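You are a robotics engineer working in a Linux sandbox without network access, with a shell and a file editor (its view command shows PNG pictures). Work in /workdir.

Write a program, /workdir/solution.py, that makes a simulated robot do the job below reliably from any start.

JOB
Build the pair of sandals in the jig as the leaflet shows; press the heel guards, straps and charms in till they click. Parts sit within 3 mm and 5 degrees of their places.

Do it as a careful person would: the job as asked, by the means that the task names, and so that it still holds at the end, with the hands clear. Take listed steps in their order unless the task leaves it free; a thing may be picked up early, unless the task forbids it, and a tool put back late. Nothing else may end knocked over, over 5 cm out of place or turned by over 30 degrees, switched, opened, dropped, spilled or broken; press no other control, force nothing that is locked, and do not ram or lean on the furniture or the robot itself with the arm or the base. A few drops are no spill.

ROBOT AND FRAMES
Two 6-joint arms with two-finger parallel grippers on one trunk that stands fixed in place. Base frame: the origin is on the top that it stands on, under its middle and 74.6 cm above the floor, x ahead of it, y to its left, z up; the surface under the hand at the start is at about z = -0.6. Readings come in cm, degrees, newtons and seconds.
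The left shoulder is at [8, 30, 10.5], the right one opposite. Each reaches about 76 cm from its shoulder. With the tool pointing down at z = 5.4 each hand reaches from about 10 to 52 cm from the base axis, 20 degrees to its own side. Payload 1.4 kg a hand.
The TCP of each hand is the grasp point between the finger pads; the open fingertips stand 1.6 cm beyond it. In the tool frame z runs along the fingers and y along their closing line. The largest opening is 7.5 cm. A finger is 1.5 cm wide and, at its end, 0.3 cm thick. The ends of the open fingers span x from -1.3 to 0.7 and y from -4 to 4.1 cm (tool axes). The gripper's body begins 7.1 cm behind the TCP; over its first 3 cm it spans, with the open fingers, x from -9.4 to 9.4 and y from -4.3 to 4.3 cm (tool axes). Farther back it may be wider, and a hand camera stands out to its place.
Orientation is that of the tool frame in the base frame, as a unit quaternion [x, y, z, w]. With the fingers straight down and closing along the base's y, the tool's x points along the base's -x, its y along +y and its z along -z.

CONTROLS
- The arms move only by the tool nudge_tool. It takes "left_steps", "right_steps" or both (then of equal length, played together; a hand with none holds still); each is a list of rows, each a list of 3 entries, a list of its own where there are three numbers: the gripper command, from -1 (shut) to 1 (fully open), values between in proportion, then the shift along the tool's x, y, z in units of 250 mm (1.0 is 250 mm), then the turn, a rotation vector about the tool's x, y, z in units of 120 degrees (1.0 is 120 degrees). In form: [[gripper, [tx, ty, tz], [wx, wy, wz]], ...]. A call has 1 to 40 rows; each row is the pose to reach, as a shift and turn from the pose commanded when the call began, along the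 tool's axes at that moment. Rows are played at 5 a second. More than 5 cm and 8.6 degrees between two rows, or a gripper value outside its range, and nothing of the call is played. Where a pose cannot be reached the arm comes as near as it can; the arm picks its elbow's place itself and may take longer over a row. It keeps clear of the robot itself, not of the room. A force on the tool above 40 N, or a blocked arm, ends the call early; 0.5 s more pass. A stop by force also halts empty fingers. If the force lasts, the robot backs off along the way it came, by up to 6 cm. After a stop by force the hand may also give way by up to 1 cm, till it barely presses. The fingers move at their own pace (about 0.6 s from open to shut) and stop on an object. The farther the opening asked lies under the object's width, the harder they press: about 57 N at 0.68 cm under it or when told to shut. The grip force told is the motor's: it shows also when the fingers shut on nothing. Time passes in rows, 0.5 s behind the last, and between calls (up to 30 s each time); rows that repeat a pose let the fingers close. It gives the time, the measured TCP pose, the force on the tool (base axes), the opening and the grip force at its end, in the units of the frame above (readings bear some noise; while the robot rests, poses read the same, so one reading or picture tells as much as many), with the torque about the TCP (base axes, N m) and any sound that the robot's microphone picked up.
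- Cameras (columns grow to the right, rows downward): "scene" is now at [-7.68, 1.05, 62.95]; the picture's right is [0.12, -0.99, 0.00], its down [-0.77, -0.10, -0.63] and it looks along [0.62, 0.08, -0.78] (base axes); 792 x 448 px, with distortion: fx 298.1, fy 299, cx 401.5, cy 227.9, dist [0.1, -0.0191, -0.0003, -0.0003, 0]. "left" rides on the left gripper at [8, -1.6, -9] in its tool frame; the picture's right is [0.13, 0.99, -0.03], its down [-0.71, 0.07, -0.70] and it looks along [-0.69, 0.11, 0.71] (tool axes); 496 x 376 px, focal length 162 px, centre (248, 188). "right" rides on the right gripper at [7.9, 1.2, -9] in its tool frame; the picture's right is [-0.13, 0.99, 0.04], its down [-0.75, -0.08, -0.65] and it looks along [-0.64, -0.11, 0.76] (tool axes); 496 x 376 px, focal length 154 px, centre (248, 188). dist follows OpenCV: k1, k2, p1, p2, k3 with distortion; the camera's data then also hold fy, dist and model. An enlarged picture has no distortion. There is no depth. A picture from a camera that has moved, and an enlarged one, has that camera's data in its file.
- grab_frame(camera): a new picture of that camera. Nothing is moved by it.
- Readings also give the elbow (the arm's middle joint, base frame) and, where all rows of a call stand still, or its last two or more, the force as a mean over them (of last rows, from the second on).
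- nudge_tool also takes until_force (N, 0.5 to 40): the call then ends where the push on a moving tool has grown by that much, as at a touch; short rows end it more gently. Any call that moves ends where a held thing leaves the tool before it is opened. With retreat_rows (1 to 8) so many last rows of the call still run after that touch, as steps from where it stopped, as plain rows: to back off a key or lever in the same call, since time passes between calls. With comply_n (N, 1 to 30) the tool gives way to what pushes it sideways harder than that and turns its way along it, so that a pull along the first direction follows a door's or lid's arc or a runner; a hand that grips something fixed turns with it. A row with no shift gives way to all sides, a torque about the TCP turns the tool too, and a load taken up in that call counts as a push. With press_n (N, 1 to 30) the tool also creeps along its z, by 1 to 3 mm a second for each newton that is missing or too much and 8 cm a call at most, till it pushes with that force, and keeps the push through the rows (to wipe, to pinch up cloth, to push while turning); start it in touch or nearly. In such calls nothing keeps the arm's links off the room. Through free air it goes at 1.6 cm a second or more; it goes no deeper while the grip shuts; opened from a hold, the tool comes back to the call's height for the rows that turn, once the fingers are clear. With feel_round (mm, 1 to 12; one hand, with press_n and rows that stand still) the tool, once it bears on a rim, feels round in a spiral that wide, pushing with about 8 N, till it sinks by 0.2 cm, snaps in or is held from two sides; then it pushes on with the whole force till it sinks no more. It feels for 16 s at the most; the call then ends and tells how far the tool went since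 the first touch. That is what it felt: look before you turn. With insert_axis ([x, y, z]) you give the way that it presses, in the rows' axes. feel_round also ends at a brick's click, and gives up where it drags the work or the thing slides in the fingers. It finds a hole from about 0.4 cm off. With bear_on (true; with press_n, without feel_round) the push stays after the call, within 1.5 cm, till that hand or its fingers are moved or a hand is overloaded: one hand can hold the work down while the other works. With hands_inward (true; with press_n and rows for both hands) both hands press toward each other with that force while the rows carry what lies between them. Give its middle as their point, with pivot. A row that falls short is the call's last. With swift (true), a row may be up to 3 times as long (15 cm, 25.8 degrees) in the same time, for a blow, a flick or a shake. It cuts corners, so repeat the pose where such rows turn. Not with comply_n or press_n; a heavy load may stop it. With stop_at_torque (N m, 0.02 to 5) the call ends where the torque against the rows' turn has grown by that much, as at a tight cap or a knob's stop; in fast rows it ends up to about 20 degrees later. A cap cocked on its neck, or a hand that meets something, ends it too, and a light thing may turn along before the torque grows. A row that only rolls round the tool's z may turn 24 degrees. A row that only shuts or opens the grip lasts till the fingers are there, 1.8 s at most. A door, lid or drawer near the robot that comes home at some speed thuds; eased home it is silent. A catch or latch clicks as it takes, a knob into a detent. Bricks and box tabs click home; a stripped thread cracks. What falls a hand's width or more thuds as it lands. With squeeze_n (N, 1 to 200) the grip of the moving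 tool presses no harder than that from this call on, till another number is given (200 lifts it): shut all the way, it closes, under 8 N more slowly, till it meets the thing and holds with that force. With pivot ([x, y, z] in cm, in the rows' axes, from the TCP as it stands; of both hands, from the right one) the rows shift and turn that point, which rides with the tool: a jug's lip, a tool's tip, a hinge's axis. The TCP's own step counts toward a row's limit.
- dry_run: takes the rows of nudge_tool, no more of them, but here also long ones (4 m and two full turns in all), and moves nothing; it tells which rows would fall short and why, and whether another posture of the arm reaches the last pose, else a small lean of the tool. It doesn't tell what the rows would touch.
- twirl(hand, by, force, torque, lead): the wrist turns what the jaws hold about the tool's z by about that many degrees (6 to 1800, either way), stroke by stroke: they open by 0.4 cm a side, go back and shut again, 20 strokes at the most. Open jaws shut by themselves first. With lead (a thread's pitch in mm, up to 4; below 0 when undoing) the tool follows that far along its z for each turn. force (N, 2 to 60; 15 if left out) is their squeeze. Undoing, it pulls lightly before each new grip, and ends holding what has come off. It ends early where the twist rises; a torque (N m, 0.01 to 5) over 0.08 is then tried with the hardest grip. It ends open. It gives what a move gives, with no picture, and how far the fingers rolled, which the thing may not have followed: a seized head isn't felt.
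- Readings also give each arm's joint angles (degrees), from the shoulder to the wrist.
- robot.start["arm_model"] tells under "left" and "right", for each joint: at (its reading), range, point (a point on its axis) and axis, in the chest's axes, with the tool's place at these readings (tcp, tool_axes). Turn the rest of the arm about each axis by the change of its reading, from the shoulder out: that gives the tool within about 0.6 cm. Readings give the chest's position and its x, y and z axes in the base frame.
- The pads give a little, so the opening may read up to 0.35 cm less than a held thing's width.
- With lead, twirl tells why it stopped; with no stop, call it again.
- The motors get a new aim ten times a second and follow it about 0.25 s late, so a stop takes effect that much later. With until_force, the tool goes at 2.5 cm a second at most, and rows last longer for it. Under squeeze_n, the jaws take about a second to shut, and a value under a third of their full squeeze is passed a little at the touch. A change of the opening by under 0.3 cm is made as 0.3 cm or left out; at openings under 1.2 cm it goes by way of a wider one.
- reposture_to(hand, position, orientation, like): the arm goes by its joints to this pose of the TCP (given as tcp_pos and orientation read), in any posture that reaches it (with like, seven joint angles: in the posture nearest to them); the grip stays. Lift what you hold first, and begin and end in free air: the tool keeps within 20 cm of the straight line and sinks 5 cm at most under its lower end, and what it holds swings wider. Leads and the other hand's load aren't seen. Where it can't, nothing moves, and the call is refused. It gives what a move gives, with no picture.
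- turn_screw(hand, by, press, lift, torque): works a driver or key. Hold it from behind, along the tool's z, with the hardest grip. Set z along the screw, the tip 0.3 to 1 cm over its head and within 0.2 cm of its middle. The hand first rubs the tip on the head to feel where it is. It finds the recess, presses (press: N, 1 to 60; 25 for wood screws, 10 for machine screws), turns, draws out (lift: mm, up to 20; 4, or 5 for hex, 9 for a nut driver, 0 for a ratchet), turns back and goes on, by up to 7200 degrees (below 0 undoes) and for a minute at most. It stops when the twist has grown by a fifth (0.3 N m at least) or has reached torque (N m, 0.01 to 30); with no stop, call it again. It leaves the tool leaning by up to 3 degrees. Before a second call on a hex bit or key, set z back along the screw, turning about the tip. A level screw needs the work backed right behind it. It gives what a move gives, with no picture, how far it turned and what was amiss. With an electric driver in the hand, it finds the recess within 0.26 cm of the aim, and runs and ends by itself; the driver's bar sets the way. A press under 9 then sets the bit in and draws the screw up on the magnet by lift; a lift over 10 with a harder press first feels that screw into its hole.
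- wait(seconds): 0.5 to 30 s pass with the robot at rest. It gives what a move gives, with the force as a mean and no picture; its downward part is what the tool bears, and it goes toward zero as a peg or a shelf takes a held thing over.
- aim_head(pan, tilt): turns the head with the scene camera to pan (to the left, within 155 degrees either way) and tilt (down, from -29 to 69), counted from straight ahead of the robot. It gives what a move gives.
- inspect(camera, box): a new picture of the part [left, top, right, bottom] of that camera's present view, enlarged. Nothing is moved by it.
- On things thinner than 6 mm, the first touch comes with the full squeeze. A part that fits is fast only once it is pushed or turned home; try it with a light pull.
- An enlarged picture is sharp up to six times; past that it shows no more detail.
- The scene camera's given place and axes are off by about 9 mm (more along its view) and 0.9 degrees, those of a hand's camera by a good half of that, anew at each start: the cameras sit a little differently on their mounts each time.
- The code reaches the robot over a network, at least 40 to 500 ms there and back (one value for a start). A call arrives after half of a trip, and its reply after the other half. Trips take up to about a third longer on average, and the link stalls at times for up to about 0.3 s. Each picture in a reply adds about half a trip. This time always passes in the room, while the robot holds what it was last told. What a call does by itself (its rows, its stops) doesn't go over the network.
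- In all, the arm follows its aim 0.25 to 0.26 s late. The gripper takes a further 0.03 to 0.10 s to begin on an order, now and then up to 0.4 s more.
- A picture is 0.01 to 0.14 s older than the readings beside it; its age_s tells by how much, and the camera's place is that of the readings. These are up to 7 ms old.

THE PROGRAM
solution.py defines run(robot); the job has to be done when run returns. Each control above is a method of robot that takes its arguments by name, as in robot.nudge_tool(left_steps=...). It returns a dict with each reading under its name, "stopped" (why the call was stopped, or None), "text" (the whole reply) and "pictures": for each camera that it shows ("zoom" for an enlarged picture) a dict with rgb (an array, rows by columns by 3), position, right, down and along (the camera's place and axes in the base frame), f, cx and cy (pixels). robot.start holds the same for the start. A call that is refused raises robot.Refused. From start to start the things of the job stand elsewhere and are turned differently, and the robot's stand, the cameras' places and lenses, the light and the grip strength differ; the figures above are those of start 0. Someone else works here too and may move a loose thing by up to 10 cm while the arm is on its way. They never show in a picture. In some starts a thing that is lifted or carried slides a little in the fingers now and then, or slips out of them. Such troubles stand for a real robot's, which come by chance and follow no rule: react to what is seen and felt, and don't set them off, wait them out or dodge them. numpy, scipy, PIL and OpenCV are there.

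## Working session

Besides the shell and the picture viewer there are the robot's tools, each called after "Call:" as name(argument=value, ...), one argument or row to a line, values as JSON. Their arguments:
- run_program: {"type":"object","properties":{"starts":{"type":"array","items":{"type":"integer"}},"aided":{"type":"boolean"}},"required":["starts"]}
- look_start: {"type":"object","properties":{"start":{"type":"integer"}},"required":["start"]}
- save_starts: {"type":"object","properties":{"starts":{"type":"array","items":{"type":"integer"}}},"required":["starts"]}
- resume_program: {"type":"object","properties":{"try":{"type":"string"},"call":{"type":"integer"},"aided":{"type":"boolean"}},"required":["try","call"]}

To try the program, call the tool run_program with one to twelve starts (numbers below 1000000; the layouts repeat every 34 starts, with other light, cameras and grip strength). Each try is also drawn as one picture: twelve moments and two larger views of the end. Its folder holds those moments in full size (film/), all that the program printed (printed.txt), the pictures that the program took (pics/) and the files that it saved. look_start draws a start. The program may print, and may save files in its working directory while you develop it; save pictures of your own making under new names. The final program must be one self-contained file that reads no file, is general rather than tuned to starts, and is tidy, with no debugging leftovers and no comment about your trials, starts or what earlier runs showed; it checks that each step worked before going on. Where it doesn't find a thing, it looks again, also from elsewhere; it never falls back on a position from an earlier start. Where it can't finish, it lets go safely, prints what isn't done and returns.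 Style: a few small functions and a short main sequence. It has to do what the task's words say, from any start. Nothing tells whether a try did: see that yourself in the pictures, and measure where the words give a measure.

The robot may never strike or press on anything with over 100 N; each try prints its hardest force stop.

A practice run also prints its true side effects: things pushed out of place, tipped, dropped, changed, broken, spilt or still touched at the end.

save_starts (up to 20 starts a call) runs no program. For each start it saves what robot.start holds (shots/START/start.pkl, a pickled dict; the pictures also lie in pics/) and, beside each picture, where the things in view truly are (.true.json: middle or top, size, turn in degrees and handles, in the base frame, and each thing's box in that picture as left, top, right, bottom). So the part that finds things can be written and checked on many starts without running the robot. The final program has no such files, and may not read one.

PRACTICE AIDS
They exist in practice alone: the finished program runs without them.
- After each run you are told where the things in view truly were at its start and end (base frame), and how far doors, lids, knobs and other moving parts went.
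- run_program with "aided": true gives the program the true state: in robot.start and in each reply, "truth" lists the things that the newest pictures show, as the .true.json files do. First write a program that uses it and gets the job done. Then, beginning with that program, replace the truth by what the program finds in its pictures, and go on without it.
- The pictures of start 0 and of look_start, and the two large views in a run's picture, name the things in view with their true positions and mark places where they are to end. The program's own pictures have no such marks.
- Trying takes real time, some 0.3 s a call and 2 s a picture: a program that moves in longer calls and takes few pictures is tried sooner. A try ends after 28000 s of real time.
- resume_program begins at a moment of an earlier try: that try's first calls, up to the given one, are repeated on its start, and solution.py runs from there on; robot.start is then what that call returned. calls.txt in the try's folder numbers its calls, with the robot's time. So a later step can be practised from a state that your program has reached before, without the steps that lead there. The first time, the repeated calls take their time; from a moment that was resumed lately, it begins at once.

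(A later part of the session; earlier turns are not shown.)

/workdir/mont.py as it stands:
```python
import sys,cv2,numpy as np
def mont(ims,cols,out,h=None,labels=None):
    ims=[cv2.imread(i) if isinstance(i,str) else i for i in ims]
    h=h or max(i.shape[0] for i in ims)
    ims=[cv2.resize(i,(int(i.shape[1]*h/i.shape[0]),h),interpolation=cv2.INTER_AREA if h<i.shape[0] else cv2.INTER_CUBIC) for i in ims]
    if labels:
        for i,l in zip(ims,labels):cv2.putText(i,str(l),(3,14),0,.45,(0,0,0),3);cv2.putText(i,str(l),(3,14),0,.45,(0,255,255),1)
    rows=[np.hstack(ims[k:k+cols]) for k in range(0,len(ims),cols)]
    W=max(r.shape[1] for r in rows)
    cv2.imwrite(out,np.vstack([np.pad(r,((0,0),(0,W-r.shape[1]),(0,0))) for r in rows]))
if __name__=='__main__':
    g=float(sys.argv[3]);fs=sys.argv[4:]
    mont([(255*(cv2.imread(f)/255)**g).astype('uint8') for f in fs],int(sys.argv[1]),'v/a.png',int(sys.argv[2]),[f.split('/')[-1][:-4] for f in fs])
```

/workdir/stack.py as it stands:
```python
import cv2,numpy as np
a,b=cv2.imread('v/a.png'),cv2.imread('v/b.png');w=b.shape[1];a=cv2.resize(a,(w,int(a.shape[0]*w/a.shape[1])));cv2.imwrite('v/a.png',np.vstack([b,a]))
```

Call:
run_program(
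  starts=[432,434,435,436,438,439,442,443,446,447,450,451],
)

```text
start 432: the program ran to its end; ended at 3248 s after 1509 calls; force stops 0; side effects: none; picture: runs/061_start432/film.png
truly, at the start (base frame, cm): left-foot sandal sole middle [34.1, -18.0, 0.3], turned 58.0 degrees; round heel cushion middle [23.7, 15.3, -0.4], turned 44.0 degrees; square toe cushion middle [21.4, 22.4, -0.4], turned 122.0 degrees; left-foot footbed middle [27.3, 44.3, -0.3], turned 105.0 degrees; right-foot sandal sole middle [50.7, 48.0, 0.3], turned -130.0 degrees; round heel cushion middle [46.3, 0.3, -0.4], turned -57.0 degrees; square toe cushion middle [49.6, -9.1, -0.4], turned -22.0 degrees; right-foot footbed middle [31.7, -32.5, -0.3], turned -133.0 degrees; orange heel guard middle [28.1, -1.8, 0.3], turned -96.0 degrees; orange sandal strap middle [65.4, 7.5, 1.5], turned 10.0 degrees; yellow star charm middle [35.8, 1.3, -0.1], turned -109.0 degrees; blue ball charm middle [37.6, 22.6, 0.3], turned -156.0 degrees; white cloud charm middle [40.2, 10.4, 0.2], turned 124.0 degrees; teal heel guard middle [26.8, 28.9, 0.3], turned -27.0 degrees; teal sandal strap middle [48.6, 36.0, 1.5], turned 167.0 degrees; purple flower charm middle [58.1, 4.4, -0.1], turned 92.0 degrees
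truly, at the end (base frame, cm): left-foot sandal sole middle [42.2, 21.6, 0.7], turned -103.0 degrees; left-foot footbed middle [42.4, 21.5, 1.7], turned -103.0 degrees; right-foot sandal sole middle [40.2, 11.7, 0.7], turned -102.0 degrees; right-foot footbed middle [40.4, 11.7, 1.7], turned -102.0 degrees; orange heel guard middle [35.3, 23.1, 2.3], turned -104.0 degrees; orange sandal strap middle [45.1, 20.9, 2.8], turned -103.0 degrees; yellow star charm middle [47.0, 20.4, 5.2], turned -100.0 degrees; blue ball charm middle [45.1, 20.9, 5.2], turned 74.0 degrees; white cloud charm middle [43.3, 21.3, 5.2], turned -103.0 degrees; teal heel guard middle [33.3, 13.2, 2.2], turned -101.0 degrees; teal sandal strap middle [43.1, 11.2, 2.8], turned -101.0 degrees; purple flower charm middle [45.0, 10.8, 5.2], turned 116.0 degrees; red heart charm middle [43.1, 11.2, 5.2], turned -106.0 degrees; green diamond charm middle [41.3, 11.5, 5.2], turned -13.0 degrees

start 434: the program ran to its end; ended at 2758 s after 1238 calls; force stops 0; side effects: none; picture: runs/061_start434/film.png
truly, at the start (base frame, cm): left-foot sandal sole middle [28.8, 64.8, 0.6], turned 175.0 degrees; round heel cushion middle [41.3, 41.6, -0.1], turned 176.0 degrees; square toe cushion middle [51.4, 55.0, -0.1], turned -87.0 degrees; left-foot footbed middle [47.1, 47.0, 0.0], turned -95.0 degrees; right-foot sandal sole middle [34.1, -5.0, 0.6], turned 168.0 degrees; round heel cushion middle [18.7, -5.6, -0.1], turned -84.0 degrees; square toe cushion middle [14.7, 7.9, -0.1], turned -42.0 degrees; right-foot footbed middle [18.5, 31.4, 0.0], turned 17.0 degrees; orange sandal strap middle [51.1, 32.8, 1.8], turned 52.0 degrees; yellow star charm middle [62.4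, 18.1, 0.2], turned 141.0 degrees; blue ball charm middle [28.4, 32.8, 0.2], turned 29.0 degrees; white cloud charm middle [28.2, -3.1, 0.1], turned 164.0 degrees; teal heel guard middle [45.7, -19.4, 0.6], turned 117.0 degrees; teal sandal strap middle [58.4, -8.8, 1.8], turned -120.0 degrees; purple flower charm middle [25.6, 18.3, 0.2], turned 136.0 degrees; red heart charm middle [36.2, 10.1, 0.6], turned 168.0 degrees
truly, at the end (base frame, cm): left-foot sandal sole middle [40.2, 21.5, 1.0], turned -99.0 degrees; round heel cushion middle [33.4, 12.4, 1.1], turned 179.0 degrees; square toe cushion middle [41.8, 11.0, 1.1], turned -100.0 degrees; left-foot footbed middle [40.4, 21.4, 2.0], turned -99.0 degrees; right-foot sandal sole middle [38.7, 11.4, 1.0], turned -100.0 degrees; right-foot footbed middle [38.9, 11.5, 2.0], turned -99.0 degrees; orange heel guard middle [33.3, 22.6, 2.5], turned -98.0 degrees; orange sandal strap middle [43.2, 21.0, 3.1], turned -99.0 degrees; yellow star charm middle [45.0, 20.6, 5.5], turned 116.0 degrees; blue ball charm middle [43.2, 21.0, 5.5], turned 42.0 degrees; white cloud charm middle [41.4, 21.3, 5.5], turned -97.0 degrees; teal heel guard middle [31.8, 12.7, 2.6], turned -98.0 degrees; teal sandal strap middle [41.7, 11.0, 3.1], turned -100.0 degrees; purple flower charm middle [43.6, 10.6, 5.5], turned -172.0 degrees; red heart charm middle [41.7, 11.0, 5.5], turned -98.0 degrees; green diamond charm middle [39.8, 11.3, 5.5], turned 171.0 degrees

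start 435: the program ran to its end; ended at 2258 s after 1048 calls; force stops 0; side effects: none; picture: runs/061_start435/film.png
truly, at the start (base frame, cm): left-foot sandal sole middle [27.7, -59.2, 0.7], turned 50.0 degrees; round heel cushion middle [26.1, -1.3, 0.1], turned -103.0 degrees; square toe cushion middle [21.9, -15.1, 0.1], turned 76.0 degrees; left-foot footbed middle [33.6, 25.5, 0.1], turned -139.0 degrees; right-foot sandal sole middle [10.3, 13.2, 0.7], turned 92.0 degrees; round heel cushion middle [17.7, -8.7, 0.1], turned -30.0 degrees; square toe cushion middle [55.6, -36.9, 0.1], turned 30.0 degrees; right-foot footbed middle [19.2, -37.2, 0.1], turned -140.0 degrees; orange heel guard middle [23.7, 5.3, 0.8], turned -164.0 degrees; orange sandal strap middle [45.2, -39.7, 2.0], turned -5.0 degrees; yellow star charm middle [33.4, -8.9, 0.6], turned 8.0 degrees; blue ball charm middle [61.7, -13.8, 0.4], turned -132.0 degrees; white cloud charm middle [34.7, -25.3, 0.2], turned 104.0 degrees; teal heel guard middle [53.0, -26.5, 0.8], turned -153.0 degrees; teal sandal strap middle [34.5, 12.1, 2.0], turned 171.0 degrees; purple flower charm middle [42.5, 5.5, 0.4], turned 112.0 degrees
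truly, at the end (base frame, cm): left-foot sandal sole middle [38.4, -6.4, 1.1], turned -84.0 degrees; left-foot footbed middle [38.6, -6.4, 2.1], turned -85.0 degrees; right-foot sandal sole middle [39.6, -16.4, 1.1], turned -84.0 degrees; right-foot footbed middle [39.8, -16.3, 2.1], turned -85.0 degrees; orange heel guard middle [31.4, -7.1, 2.7], turned -85.0 degrees; orange sandal strap middle [41.4, -6.1, 3.2], turned -84.0 degrees; yellow star charm middle [43.3, -5.9, 5.7], turned -11.0 degrees; blue ball charm middle [41.4, -6.1, 5.7], turned -179.0 degrees; white cloud charm middle [39.6, -6.3, 5.7], turned -83.0 degrees; teal heel guard middle [32.6, -17.0, 2.7], turned -85.0 degrees; teal sandal strap middle [42.6, -16.0, 3.2], turned -85.0 degrees; purple flower charm middle [44.5, -15.8, 5.7], turned 60.0 degrees; red heart charm middle [42.6, -16.0, 5.7], turned -83.0 degrees; green diamond charm middle [40.7, -16.2, 5.7], turned -83.0 degrees

start 436: the program ran to its end; ended at 2176 s after 1040 calls; force stops 0; side effects: none; picture: runs/061_start436/film.png
truly, at the start (base frame, cm): left-foot sandal sole middle [35.0, -39.5, 0.6], turned 154.0 degrees; round heel cushion middle [14.8, -7.0, 0.0], turned 140.0 degrees; square toe cushion middle [17.3, 5.0, 0.0], turned 72.0 degrees; left-foot footbed middle [54.8, -19.2, 0.0], turned 179.0 degrees; right-foot sandal sole middle [37.2, 37.5, 0.6], turned 26.0 degrees; round heel cushion middle [18.6, 20.9, 0.0], turned 161.0 degrees; square toe cushion middle [24.5, -5.0, 0.0], turned -165.0 degrees; right-foot footbed middle [22.9, 35.8, 0.0], turned -65.0 degrees; orange heel guard middle [60.3, 3.9, 0.7], turned 0.0 degrees; orange sandal strap middle [20.6, -22.6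, 1.9], turned 89.0 degrees; yellow star charm middle [60.2, -7.7, 0.3], turned 119.0 degrees; blue ball charm middle [56.7, 10.2, 0.3], turned -102.0 degrees; white cloud charm middle [36.6, 16.8, 0.5], turned 35.0 degrees; teal heel guard middle [11.8, 10.3, 0.7], turned 1.0 degrees; teal sandal strap middle [22.5, 45.5, 1.9], turned 157.0 degrees; purple flower charm middle [28.6, 30.1, 0.3], turned -3.0 degrees
truly, at the end (base frame, cm): left-foot sandal sole middle [34.9, 15.8, 1.0], turned -78.0 degrees; left-foot footbed middle [35.2, 15.8, 2.0], turned -77.0 degrees; right-foot sandal sole middle [37.1, 5.9, 1.0], turned -78.0 degrees; right-foot footbed middle [37.3, 6.0, 2.0], turned -78.0 degrees; orange heel guard middle [28.1, 14.3, 2.6], turned -77.0 degrees; orange sandal strap middle [37.9, 16.5, 3.1], turned -78.0 degrees; yellow star charm middle [39.7, 16.8, 5.5], turned 139.0 degrees; blue ball charm middle [37.9, 16.5, 5.5], turned 45.0 degrees; white cloud charm middle [36.1, 16.1, 5.5], turned -79.0 degrees; teal heel guard middle [30.2, 4.5, 2.6], turned -78.0 degrees; teal sandal strap middle [40.1, 6.6, 3.1], turned -78.0 degrees; purple flower charm middle [41.9, 7.0, 5.5], turned 137.0 degrees; red heart charm middle [40.0, 6.6, 5.5], turned -77.0 degrees; green diamond charm middle [38.2, 6.2, 5.5], turned -170.0 degrees; leaflet middle [54.2, 51.8, 12.8], turned -78.0 degrees

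start 438: the program ran to its end; ended at 2546 s after 1177 calls; force stops 0; side effects: none; picture: runs/061_start438/film.png
truly, at the start (base frame, cm): left-foot sandal sole middle [33.4, -27.0, 1.0], turned -83.0 degrees; round heel cushion middle [19.1, 18.9, 0.4], turned -29.0 degrees; square toe cushion middle [20.8, 36.3, 0.4], turned -130.0 degrees; left-foot footbed middle [47.6, 46.7, 0.4], turned 77.0 degrees; right-foot sandal sole middle [40.9, 61.9, 1.0], turned -134.0 degrees; round heel cushion middle [28.5, 1.2, 0.4], turned -16.0 degrees; square toe cushion middle [13.9, 26.2, 0.4], turned 72.0 degrees; right-foot footbed middle [45.5, -14.0, 0.4], turned 74.0 degrees; orange heel guard middle [14.5, 45.7, 1.0], turned -97.0 degrees; orange sandal strap middle [52.1, 34.0, 2.3], turned -68.0 degrees; yellow star charm middle [60.2, 5.2, 0.7], turned -23.0 degrees; blue ball charm middle [25.9, 22.8, 0.7], turned -54.0 degrees; white cloud charm middle [60.4, 11.2, 0.5], turned 154.0 degrees; teal heel guard middle [62.6, 23.1, 1.0], turned -89.0 degrees; teal sandal strap middle [28.0, -15.0, 2.3], turned -106.0 degrees; purple flower charm middle [29.2, 33.9, 0.7], turned 133.0 degrees
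truly, at the end (base frame, cm): left-foot sandal sole middle [40.3, 23.5, 1.4], turned -100.0 degrees; left-foot footbed middle [40.5, 23.4, 2.4], turned -100.0 degrees; right-foot sandal sole middle [38.5, 13.7, 1.4], turned -100.0 degrees; right-foot footbed middle [38.8, 13.7, 2.4], turned -100.0 degrees; orange heel guard middle [33.4, 24.7, 3.0], turned -101.0 degrees; orange sandal strap middle [43.3, 22.9, 3.5], turned -100.0 degrees; yellow star charm middle [37.4, 40.1, 0.7], turned 30.0 degrees; blue ball charm middle [25.9, 22.8, 0.7], turned -54.0 degrees; teal heel guard middle [31.6, 14.9, 3.0], turned -99.0 degrees; teal sandal strap middle [41.5, 13.2, 3.5], turned -100.0 degrees; purple flower charm middle [29.2, 33.9, 0.7], turned 133.0 degrees; red heart charm middle [19.4, 8.0, 0.7], turned 159.0 degrees; green diamond charm middle [29.8, 40.2, 0.7], turned -73.0 degrees
Stopped: the white cloud charm does not go into its place. Not fitted: white cloud charm, blue ball charm, yellow star charm, green diamond charm, red heart charm, purple flower charm.

start 439: the program ran to its end; ended at 2363 s after 1131 calls; force stops 0; side effects: none; picture: runs/061_start439/film.png
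truly, at the start (base frame, cm): left-foot sandal sole middle [26.9, -40.5, 1.0], turned -32.0 degrees; round heel cushion middle [45.8, 22.0, 0.3], turned -48.0 degrees; square toe cushion middle [20.9, 34.0, 0.3], turned 131.0 degrees; left-foot footbed middle [16.3, 10.8, 0.4], turned 110.0 degrees; right-foot sandal sole middle [21.8, 47.4, 1.0], turned -135.0 degrees; round heel cushion middle [14.2, -11.7, 0.3], turned 66.0 degrees; square toe cushion middle [18.0, -3.1, 0.3], turned -174.0 degrees; right-foot footbed middle [32.9, -14.8, 0.4], turned 39.0 degrees; orange heel guard middle [53.6, -16.3, 1.0], turned -81.0 degrees; orange sandal strap middle [39.7, -27.1, 2.2], turned -110.0 degrees; yellow star charm middle [38.8, 1.2, 1.0], turned 167.0 degrees; blue ball charm middle [22.2, -4.5, 0.6], turned -20.0 degrees; white cloud charm middle [45.9, 26.3, 0.5], turned 17.0 degrees; teal heel guard middle [27.8, 21.7, 1.0], turned 161.0 degrees; teal sandal strap middle [37.5, 30.3, 2.2], turned 103.0 degrees; purple flower charm middle [19.6, 13.9, 1.5], turned 136.0 degrees
truly, at the end (base frame, cm): left-foot sandal sole middle [38.6, 9.2, 1.4], turned -93.0 degrees; round heel cushion middle [32.9, -0.4, 1.5], turned -49.0 degrees; left-foot footbed middle [38.8, 9.1, 2.4], turned -92.0 degrees; right-foot sandal sole middle [38.2, -0.8, 1.4], turned -93.0 degrees; right-foot footbed middle [38.4, -0.7, 2.4], turned -93.0 degrees; orange heel guard middle [31.6, 9.5, 3.0], turned -94.0 degrees; orange sandal strap middle [41.6, 9.1, 3.5], turned -93.0 degrees; yellow star charm middle [43.5, 8.9, 5.9], turned 124.0 degrees; blue ball charm middle [41.6, 9.1, 5.9], turned 103.0 degrees; white cloud charm middle [39.8, 9.2, 5.9], turned -93.0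 degrees; teal heel guard middle [31.2, -0.4, 3.0], turned -93.0 degrees; teal sandal strap middle [41.3, -0.9, 3.5], turned -93.0 degrees; purple flower charm middle [43.2, -1.0, 5.9], turned -168.0 degrees; red heart charm middle [41.2, -0.9, 5.9], turned -93.0 degrees; green diamond charm middle [39.4, -0.8, 5.9], turned 174.0 degrees

start 442: the program ran to its end; ended at 2743 s after 1232 calls; force stops 0; side effects: none; picture: runs/061_start442/film.png
truly, at the start (base frame, cm): left-foot sandal sole middle [42.6, -45.7, 0.5], turned -108.0 degrees; round heel cushion middle [41.9, 19.6, -0.2], turned 24.0 degrees; square toe cushion middle [21.4, 4.5, -0.2], turned 162.0 degrees; left-foot footbed middle [20.2, 20.3, -0.1], turned 94.0 degrees; right-foot sandal sole middle [35.5, 40.5, 0.5], turned -61.0 degrees; round heel cushion middle [38.9, -17.7, -0.2], turned -42.0 degrees; square toe cushion middle [46.6, -20.1, -0.2], turned 146.0 degrees; right-foot footbed middle [58.6, -26.1, -0.1], turned 175.0 degrees; orange heel guard middle [33.8, -26.8, 0.5], turned 134.0 degrees; orange sandal strap middle [33.3, 15.5, 1.7], turned 85.0 degrees; yellow star charm middle [21.1, -10.3, 0.1], turned -25.0 degrees; blue ball charm middle [38.1, -14.3, 0.5], turned 117.0 degrees; white cloud charm middle [45.8, 10.0, 0.0], turned 38.0 degrees; teal heel guard middle [15.2, -7.8, 0.5], turned -8.0 degrees; teal sandal strap middle [17.3, -31.9, 1.7], turned -153.0 degrees; purple flower charm middle [60.1, -26.5, 1.0], turned 105.0 degrees
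truly, at the end (base frame, cm): left-foot sandal sole middle [37.7, 2.0, 0.9], turned -88.0 degrees; round heel cushion middle [32.3, 1.7, 1.0], turned 30.0 degrees; left-foot footbed middle [37.9, 1.9, 1.9], turned -88.0 degrees; right-foot sandal sole middle [38.1, -8.2, 0.9], turned -88.0 degrees; right-foot footbed middle [38.2, -8.2, 1.9], turned -88.0 degrees; orange heel guard middle [30.7, 1.7, 2.5], turned -88.0 degrees; orange sandal strap middle [40.7, 2.0, 3.0], turned -88.0 degrees; yellow star charm middle [42.7, 2.1, 5.4], turned -87.0 degrees; blue ball charm middle [40.7, 2.0, 5.4], turned -150.0 degrees; white cloud charm middle [38.9, 2.0, 5.4], turned -87.0 degrees; teal heel guard middle [31.0, -8.4, 2.5], turned -89.0 degrees; teal sandal strap middle [41.1, -8.1, 3.0], turned -88.0 degrees; purple flower charm middle [42.9, -8.0, 5.4], turned 126.0 degrees; red heart charm middle [41.1, -8.1, 5.4], turned -87.0 degrees; green diamond charm middle [39.2, -8.1, 5.4], turned -179.0 degrees

start 443: the program ran to its end; ended at 2967 s after 1269 calls; force stops 0; side effects: none; picture: runs/061_start443/film.png
truly, at the start (base frame, cm): left-foot sandal sole middle [28.3, -39.8, 0.4], turned -111.0 degrees; round heel cushion middle [10.3, 4.8, -0.3], turned 33.0 degrees; square toe cushion middle [25.4, -19.5, -0.3], turned 25.0 degrees; left-foot footbed middle [32.7, 31.8, -0.2], turned -106.0 degrees; right-foot sandal sole middle [32.1, 45.2, 0.4], turned 136.0 degrees; round heel cushion middle [19.5, 23.3, -0.3], turned -7.0 degrees; square toe cushion middle [21.3, -7.4, -0.3], turned 34.0 degrees; right-foot footbed middle [-2.2, -14.2, -0.2], turned 34.0 degrees; orange heel guard middle [40.8, -29.9, 0.4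], turned -48.0 degrees; orange sandal strap middle [34.4, -23.5, 1.6], turned 70.0 degrees; yellow star charm middle [17.5, 13.3, 0.0], turned -158.0 degrees; blue ball charm middle [39.1, -12.4, 0.0], turned -146.0 degrees; white cloud charm middle [29.9, 1.7, 0.3], turned 31.0 degrees; teal heel guard middle [7.5, 17.1, 0.4], turned -176.0 degrees; teal sandal strap middle [45.8, 29.8, 1.6], turned 94.0 degrees; purple flower charm middle [54.3, 4.1, 0.0], turned -1.0 degrees
truly, at the end (base frame, cm): left-foot sandal sole middle [31.7, 9.0, 0.8], turned -97.0 degrees; left-foot footbed middle [31.9, 8.9, 1.8], turned -96.0 degrees; right-foot sandal sole middle [30.5, -1.1, 0.8], turned -97.0 degrees; right-foot footbed middle [30.7, -1.1, 1.8], turned -97.0 degrees; orange heel guard middle [24.7, 9.7, 2.4], turned -96.0 degrees; orange sandal strap middle [34.7, 8.6, 2.9], turned -97.0 degrees; yellow star charm middle [36.6, 8.3, 5.3], turned -168.0 degrees; blue ball charm middle [34.7, 8.6, 5.3], turned 3.0 degrees; white cloud charm middle [32.9, 8.8, 5.3], turned -96.0 degrees; teal heel guard middle [23.5, -0.1, 2.4], turned -97.0 degrees; teal sandal strap middle [33.5, -1.4, 2.9], turned -97.0 degrees; purple flower charm middle [35.3, -1.7, 5.3], turned 120.0 degrees; red heart charm middle [33.5, -1.4, 5.3], turned -100.0 degrees; green diamond charm middle [31.6, -1.2, 5.3], turned 82.0 degrees

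start 446: the program ran to its end; ended at 2996 s after 1297 calls; force stops 0; side effects: none; picture: runs/061_start446/film.png
truly, at the start (base frame, cm): left-foot sandal sole middle [12.6, 65.4, 0.8], turned -110.0 degrees; round heel cushion middle [9.6, 46.0, 0.1], turned -167.0 degrees; square toe cushion middle [19.8, 31.9, 0.1], turned 76.0 degrees; left-foot footbed middle [20.4, -2.2, 0.2], turned 96.0 degrees; right-foot sandal sole middle [44.4, 2.7, 0.8], turned 6.0 degrees; round heel cushion middle [15.7, 34.5, 0.1], turned -12.0 degrees; square toe cushion middle [58.6, 22.3, 0.1], turned 51.0 degrees; right-foot footbed middle [27.5, 50.7, 0.2], turned -76.0 degrees; orange heel guard middle [26.2, 9.9, 0.8], turned 117.0 degrees; orange sandal strap middle [34.6, 70.9, 2.1], turned -45.0 degrees; yellow star charm middle [34.7, 2.6, 0.5], turned -114.0 degrees; blue ball charm middle [33.0, 59.7, 0.5], turned 49.0 degrees; white cloud charm middle [45.7, 35.0, 0.3], turned -69.0 degrees; teal heel guard middle [56.4, 33.5, 0.8], turned -140.0 degrees; teal sandal strap middle [13.0, 19.0, 2.1], turned 49.0 degrees; purple flower charm middle [52.2, 14.5, 0.5], turned 28.0 degrees
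truly, at the end (base frame, cm): left-foot sandal sole middle [34.3, 31.8, 1.2], turned -83.0 degrees; left-foot footbed middle [34.5, 31.8, 2.2], turned -84.0 degrees; right-foot sandal sole middle [35.5, 21.7, 1.2], turned -83.0 degrees; square toe cushion middle [38.6, 22.1, 1.3], turned -82.0 degrees; right-foot footbed middle [35.7, 21.7, 2.2], turned -83.0 degrees; orange heel guard middle [27.4, 30.9, 2.8], turned -83.0 degrees; orange sandal strap middle [37.3, 32.1, 3.3], turned -83.0 degrees; yellow star charm middle [39.2, 32.3, 5.7], turned 62.0 degrees; blue ball charm middle [37.3, 32.1, 5.7], turned 106.0 degrees; white cloud charm middle [35.5, 31.9, 5.7], turned -82.0 degrees; teal heel guard middle [28.5, 20.9, 2.8], turned -84.0 degrees; teal sandal strap middle [38.5, 22.1, 3.3], turned -84.0 degrees; purple flower charm middle [40.3, 22.3, 5.7], turned 61.0 degrees; red heart charm middle [38.5, 22.1, 5.7], turned -85.0 degrees; green diamond charm middle [36.6, 21.9, 5.7], turned 95.0 degrees

start 447: the program ran to its end; ended at 2791 s after 1346 calls; force stops 0; side effects: none; picture: runs/061_start447/film.png
truly, at the start (base frame, cm): left-foot sandal sole middle [16.7, 15.5, 0.9], turned 87.0 degrees; round heel cushion middle [64.6, -34.7, 0.3], turned 146.0 degrees; square toe cushion middle [40.1, 5.8, 0.3], turned -141.0 degrees; left-foot footbed middle [15.1, 1.3, 0.3], turned 70.0 degrees; right-foot sandal sole middle [58.6, -61.6, 0.9], turned 164.0 degrees; round heel cushion middle [69.0, -18.3, 0.3], turned 61.0 degrees; square toe cushion middle [34.6, 11.0, 0.3], turned -9.0 degrees; right-foot footbed middle [23.8, -35.3, 0.3], turned -159.0 degrees; orange heel guard middle [18.9, -19.2, 0.9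], turned 96.0 degrees; orange sandal strap middle [31.5, 1.3, 2.2], turned 1.0 degrees; yellow star charm middle [27.1, -37.4, 1.5], turned -27.0 degrees; blue ball charm middle [49.0, 1.5, 0.6], turned 64.0 degrees; white cloud charm middle [23.4, -25.4, 0.4], turned 72.0 degrees; teal heel guard middle [23.6, -6.2, 0.9], turned 174.0 degrees; teal sandal strap middle [54.1, -35.0, 2.2], turned -127.0 degrees; purple flower charm middle [67.1, -21.6, 0.6], turned 95.0 degrees
truly, at the end (base frame, cm): left-foot sandal sole middle [40.4, -13.7, 1.3], turned -79.0 degrees; square toe cushion middle [43.6, -13.1, 1.5], turned -79.0 degrees; left-foot footbed middle [40.6, -13.7, 2.3], turned -79.0 degrees; right-foot sandal sole middle [42.2, -23.6, 1.3], turned -79.0 degrees; square toe cushion middle [45.4, -22.9, 1.5], turned -78.0 degrees; right-foot footbed middle [42.4, -23.5, 2.3], turned -79.0 degrees; orange heel guard middle [33.5, -15.1, 2.9], turned -80.0 degrees; orange sandal strap middle [43.3, -13.1, 3.4], turned -79.0 degrees; yellow star charm middle [45.3, -12.8, 5.8], turned -80.0 degrees; blue ball charm middle [43.3, -13.1, 5.8], turned 68.0 degrees; white cloud charm middle [41.5, -13.5, 5.8], turned -77.0 degrees; teal heel guard middle [35.3, -24.9, 2.9], turned -78.0 degrees; teal sandal strap middle [45.2, -23.0, 3.4], turned -79.0 degrees; purple flower charm middle [47.1, -22.6, 5.8], turned -153.0 degrees; red heart charm middle [45.2, -23.0, 5.8], turned -80.0 degrees; green diamond charm middle [43.3, -23.3, 5.8], turned -166.0 degrees

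start 450: the program ran to its end; ended at 2749 s after 1285 calls; force stops 0; side effects: none; picture: runs/061_start450/film.png
truly, at the start (base frame, cm): left-foot sandal sole middle [22.4, -30.5, 0.7], turned 135.0 degrees; round heel cushion middle [15.5, 31.9, 0.1], turned -112.0 degrees; square toe cushion middle [44.9, 35.6, 0.1], turned -55.0 degrees; left-foot footbed middle [18.7, 1.1, 0.1], turned -117.0 degrees; right-foot sandal sole middle [40.1, 60.1, 0.7], turned 119.0 degrees; round heel cushion middle [19.2, 21.3, 0.1], turned 69.0 degrees; square toe cushion middle [21.4, 14.7, 0.1], turned 76.0 degrees; right-foot footbed middle [22.4, 49.1, 0.1], turned 130.0 degrees; orange heel guard middle [23.1, 9.7, 0.7], turned 17.0 degrees; orange sandal strap middle [40.6, 49.0, 2.0], turned -16.0 degrees; yellow star charm middle [37.3, 0.9, 0.4], turned -57.0 degrees; blue ball charm middle [45.6, -9.5, 0.4], turned 124.0 degrees; white cloud charm middle [53.6, -1.3, 0.2], turned -40.0 degrees; teal heel guard middle [20.1, 37.7, 0.7], turned -113.0 degrees; teal sandal strap middle [63.6, 13.2, 2.0], turned -75.0 degrees; purple flower charm middle [37.1, 23.6, 0.8], turned -68.0 degrees
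truly, at the end (base frame, cm): left-foot sandal sole middle [39.4, 21.3, 1.1], turned -99.0 degrees; square toe cushion middle [42.6, 20.8, 1.3], turned -99.0 degrees; left-foot footbed middle [39.6, 21.2, 2.1], turned -99.0 degrees; right-foot sandal sole middle [37.9, 11.3, 1.1], turned -98.0 degrees; right-foot footbed middle [38.1, 11.3, 2.1], turned -98.0 degrees; orange heel guard middle [32.5, 22.3, 2.7], turned -99.0 degrees; orange sandal strap middle [42.4, 20.8, 3.2], turned -98.0 degrees; yellow star charm middle [44.2, 20.6, 5.6], turned 46.0 degrees; blue ball charm middle [42.4, 20.8, 5.6], turned 161.0 degrees; white cloud charm middle [40.6, 21.1, 5.6], turned -99.0 degrees; teal heel guard middle [30.9, 12.4, 2.7], turned -99.0 degrees; teal sandal strap middle [40.9, 11.0, 3.2], turned -98.0 degrees; purple flower charm middle [42.8, 10.7, 5.6], turned 48.0 degrees; red heart charm middle [40.9, 11.0, 5.6], turned -98.0 degrees; green diamond charm middle [39.0, 11.2, 5.6], turned 172.0 degrees

start 451: the program ran to its end; ended at 3616 s after 1623 calls; force stops 0; side effects: none; picture: runs/061_start451/film.png
truly, at the start (base frame, cm): left-foot sandal sole middle [55.0, -31.1, 0.1], turned 17.0 degrees; round heel cushion middle [17.7, 13.9, -0.6], turned -138.0 degrees; square toe cushion middle [20.5, -1.0, -0.6], turned 65.0 degrees; left-foot footbed middle [13.6, 46.0, -0.5], turned 169.0 degrees; right-foot sandal sole middle [31.0, 36.7, 0.1], turned -87.0 degrees; round heel cushion middle [43.3, -22.3, -0.6], turned 76.0 degrees; square toe cushion middle [14.6, 30.7, -0.6], turned 31.0 degrees; right-foot footbed middle [23.1, -20.5, -0.5], turned -113.0 degrees; orange heel guard middle [60.6, 7.4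, 0.1], turned 147.0 degrees; orange sandal strap middle [39.1, 29.7, 1.3], turned -164.0 degrees; yellow star charm middle [26.6, -6.0, -0.3], turned 94.0 degrees; blue ball charm middle [38.1, 4.9, 0.1], turned 149.0 degrees; white cloud charm middle [47.7, 17.2, -0.4], turned -130.0 degrees; teal heel guard middle [59.5, -11.3, 0.1], turned 14.0 degrees; teal sandal strap middle [20.5, -37.0, 1.3], turned 93.0 degrees; red heart charm middle [61.5, -5.0, -0.2], turned -64.0 degrees
truly, at the end (base frame, cm): left-foot sandal sole middle [36.1, 14.4, 0.5], turned -79.0 degrees; left-foot footbed middle [36.3, 14.3, 1.5], turned -79.0 degrees; right-foot sandal sole middle [38.1, 4.6, 0.5], turned -79.0 degrees; right-foot footbed middle [38.2, 4.6, 1.5], turned -79.0 degrees; orange heel guard middle [29.2, 13.1, 2.1], turned -79.0 degrees; orange sandal strap middle [39.1, 14.9, 2.6], turned -79.0 degrees; yellow star charm middle [40.9, 15.3, 5.0], turned 67.0 degrees; blue ball charm middle [39.1, 14.9, 5.0], turned -154.0 degrees; white cloud charm middle [37.3, 14.6, 5.0], turned -78.0 degrees; teal heel guard middle [31.2, 3.2, 2.1], turned -78.0 degrees; teal sandal strap middle [41.0, 5.2, 2.6], turned -78.0 degrees; purple flower charm middle [42.9, 5.6, 5.0], turned -150.0 degrees; red heart charm middle [41.0, 5.2, 5.0], turned -82.0 degrees; green diamond charm middle [39.2, 4.8, 5.0], turned 13.0 degrees; leaflet middle [53.6, 49.7, 12.3], turned -86.0 degrees
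```

```bash
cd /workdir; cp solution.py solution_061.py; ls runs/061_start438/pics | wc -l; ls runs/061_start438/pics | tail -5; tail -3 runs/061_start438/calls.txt
```

```text
792
988_zoom.png
992_zoom.json
992_zoom.png
997_zoom.json
997_zoom.png
1175 2540.8 s inspect
1176 2540.9 s inspect
1177 2546.2 s nudge_tool
```

View /workdir/runs/061_start438/film.png

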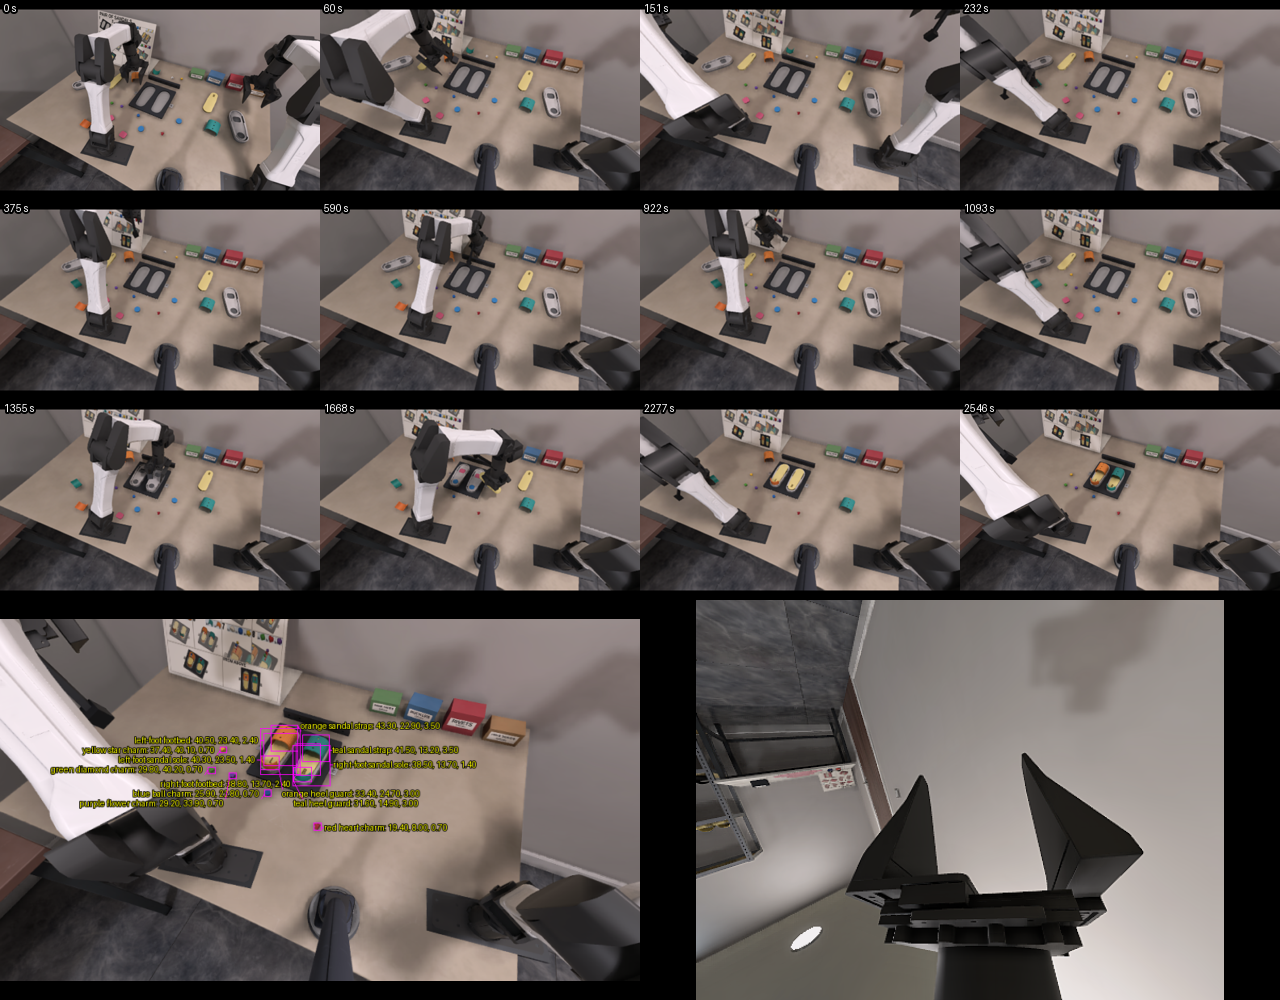

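```bash
cd /workdir; cat > pics.py <<'E'
import sys,glob,re,os,subprocess
cols,run,lo,hi=sys.argv[1],sys.argv[2],int(sys.argv[3]),int(sys.argv[4]);step=int(sys.argv[5]) if len(sys.argv)>5 else 1
fs=sorted((int(os.path.basename(f).split('_')[0]),f) for f in glob.glob('runs/%s/pics/*.png'%run))
fs=[f for n,f in fs if lo<=n<=hi][::step];print(len(fs))
subprocess.run(['python3','mont.py',cols,os.environ.get('H','110'),'1',*fs])
E
awk '$2>1050' runs/061_start438/calls.txt | head -1; H=100 python3 pics.py 12 061_start438 130 400
```

```text
462 1051.0 s nudge_tool
66
```

View /workdir/v/a.png

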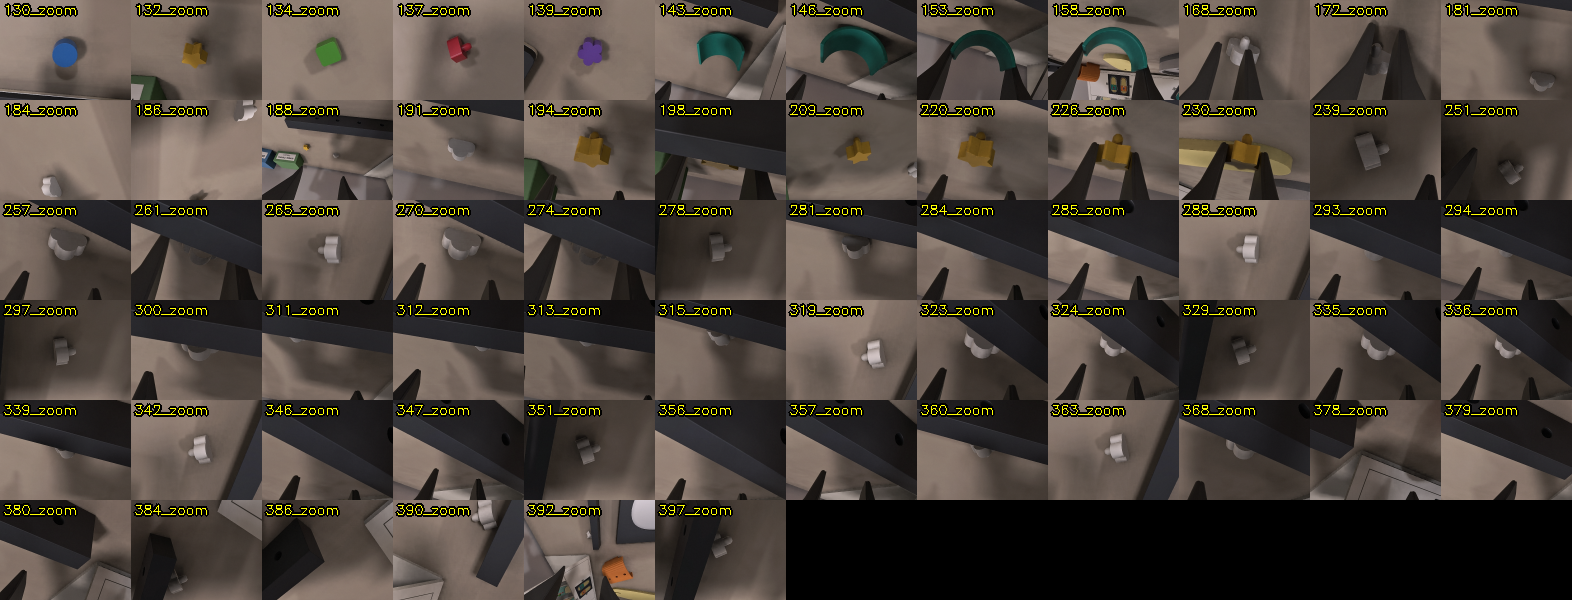

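```bash
cd /workdir; H=100 python3 pics.py 12 061_start438 398 490; cp v/a.png v/b.png; H=100 python3 pics.py 12 061_start438 1165 1177; python3 stack.py
```

```text
43
3
```

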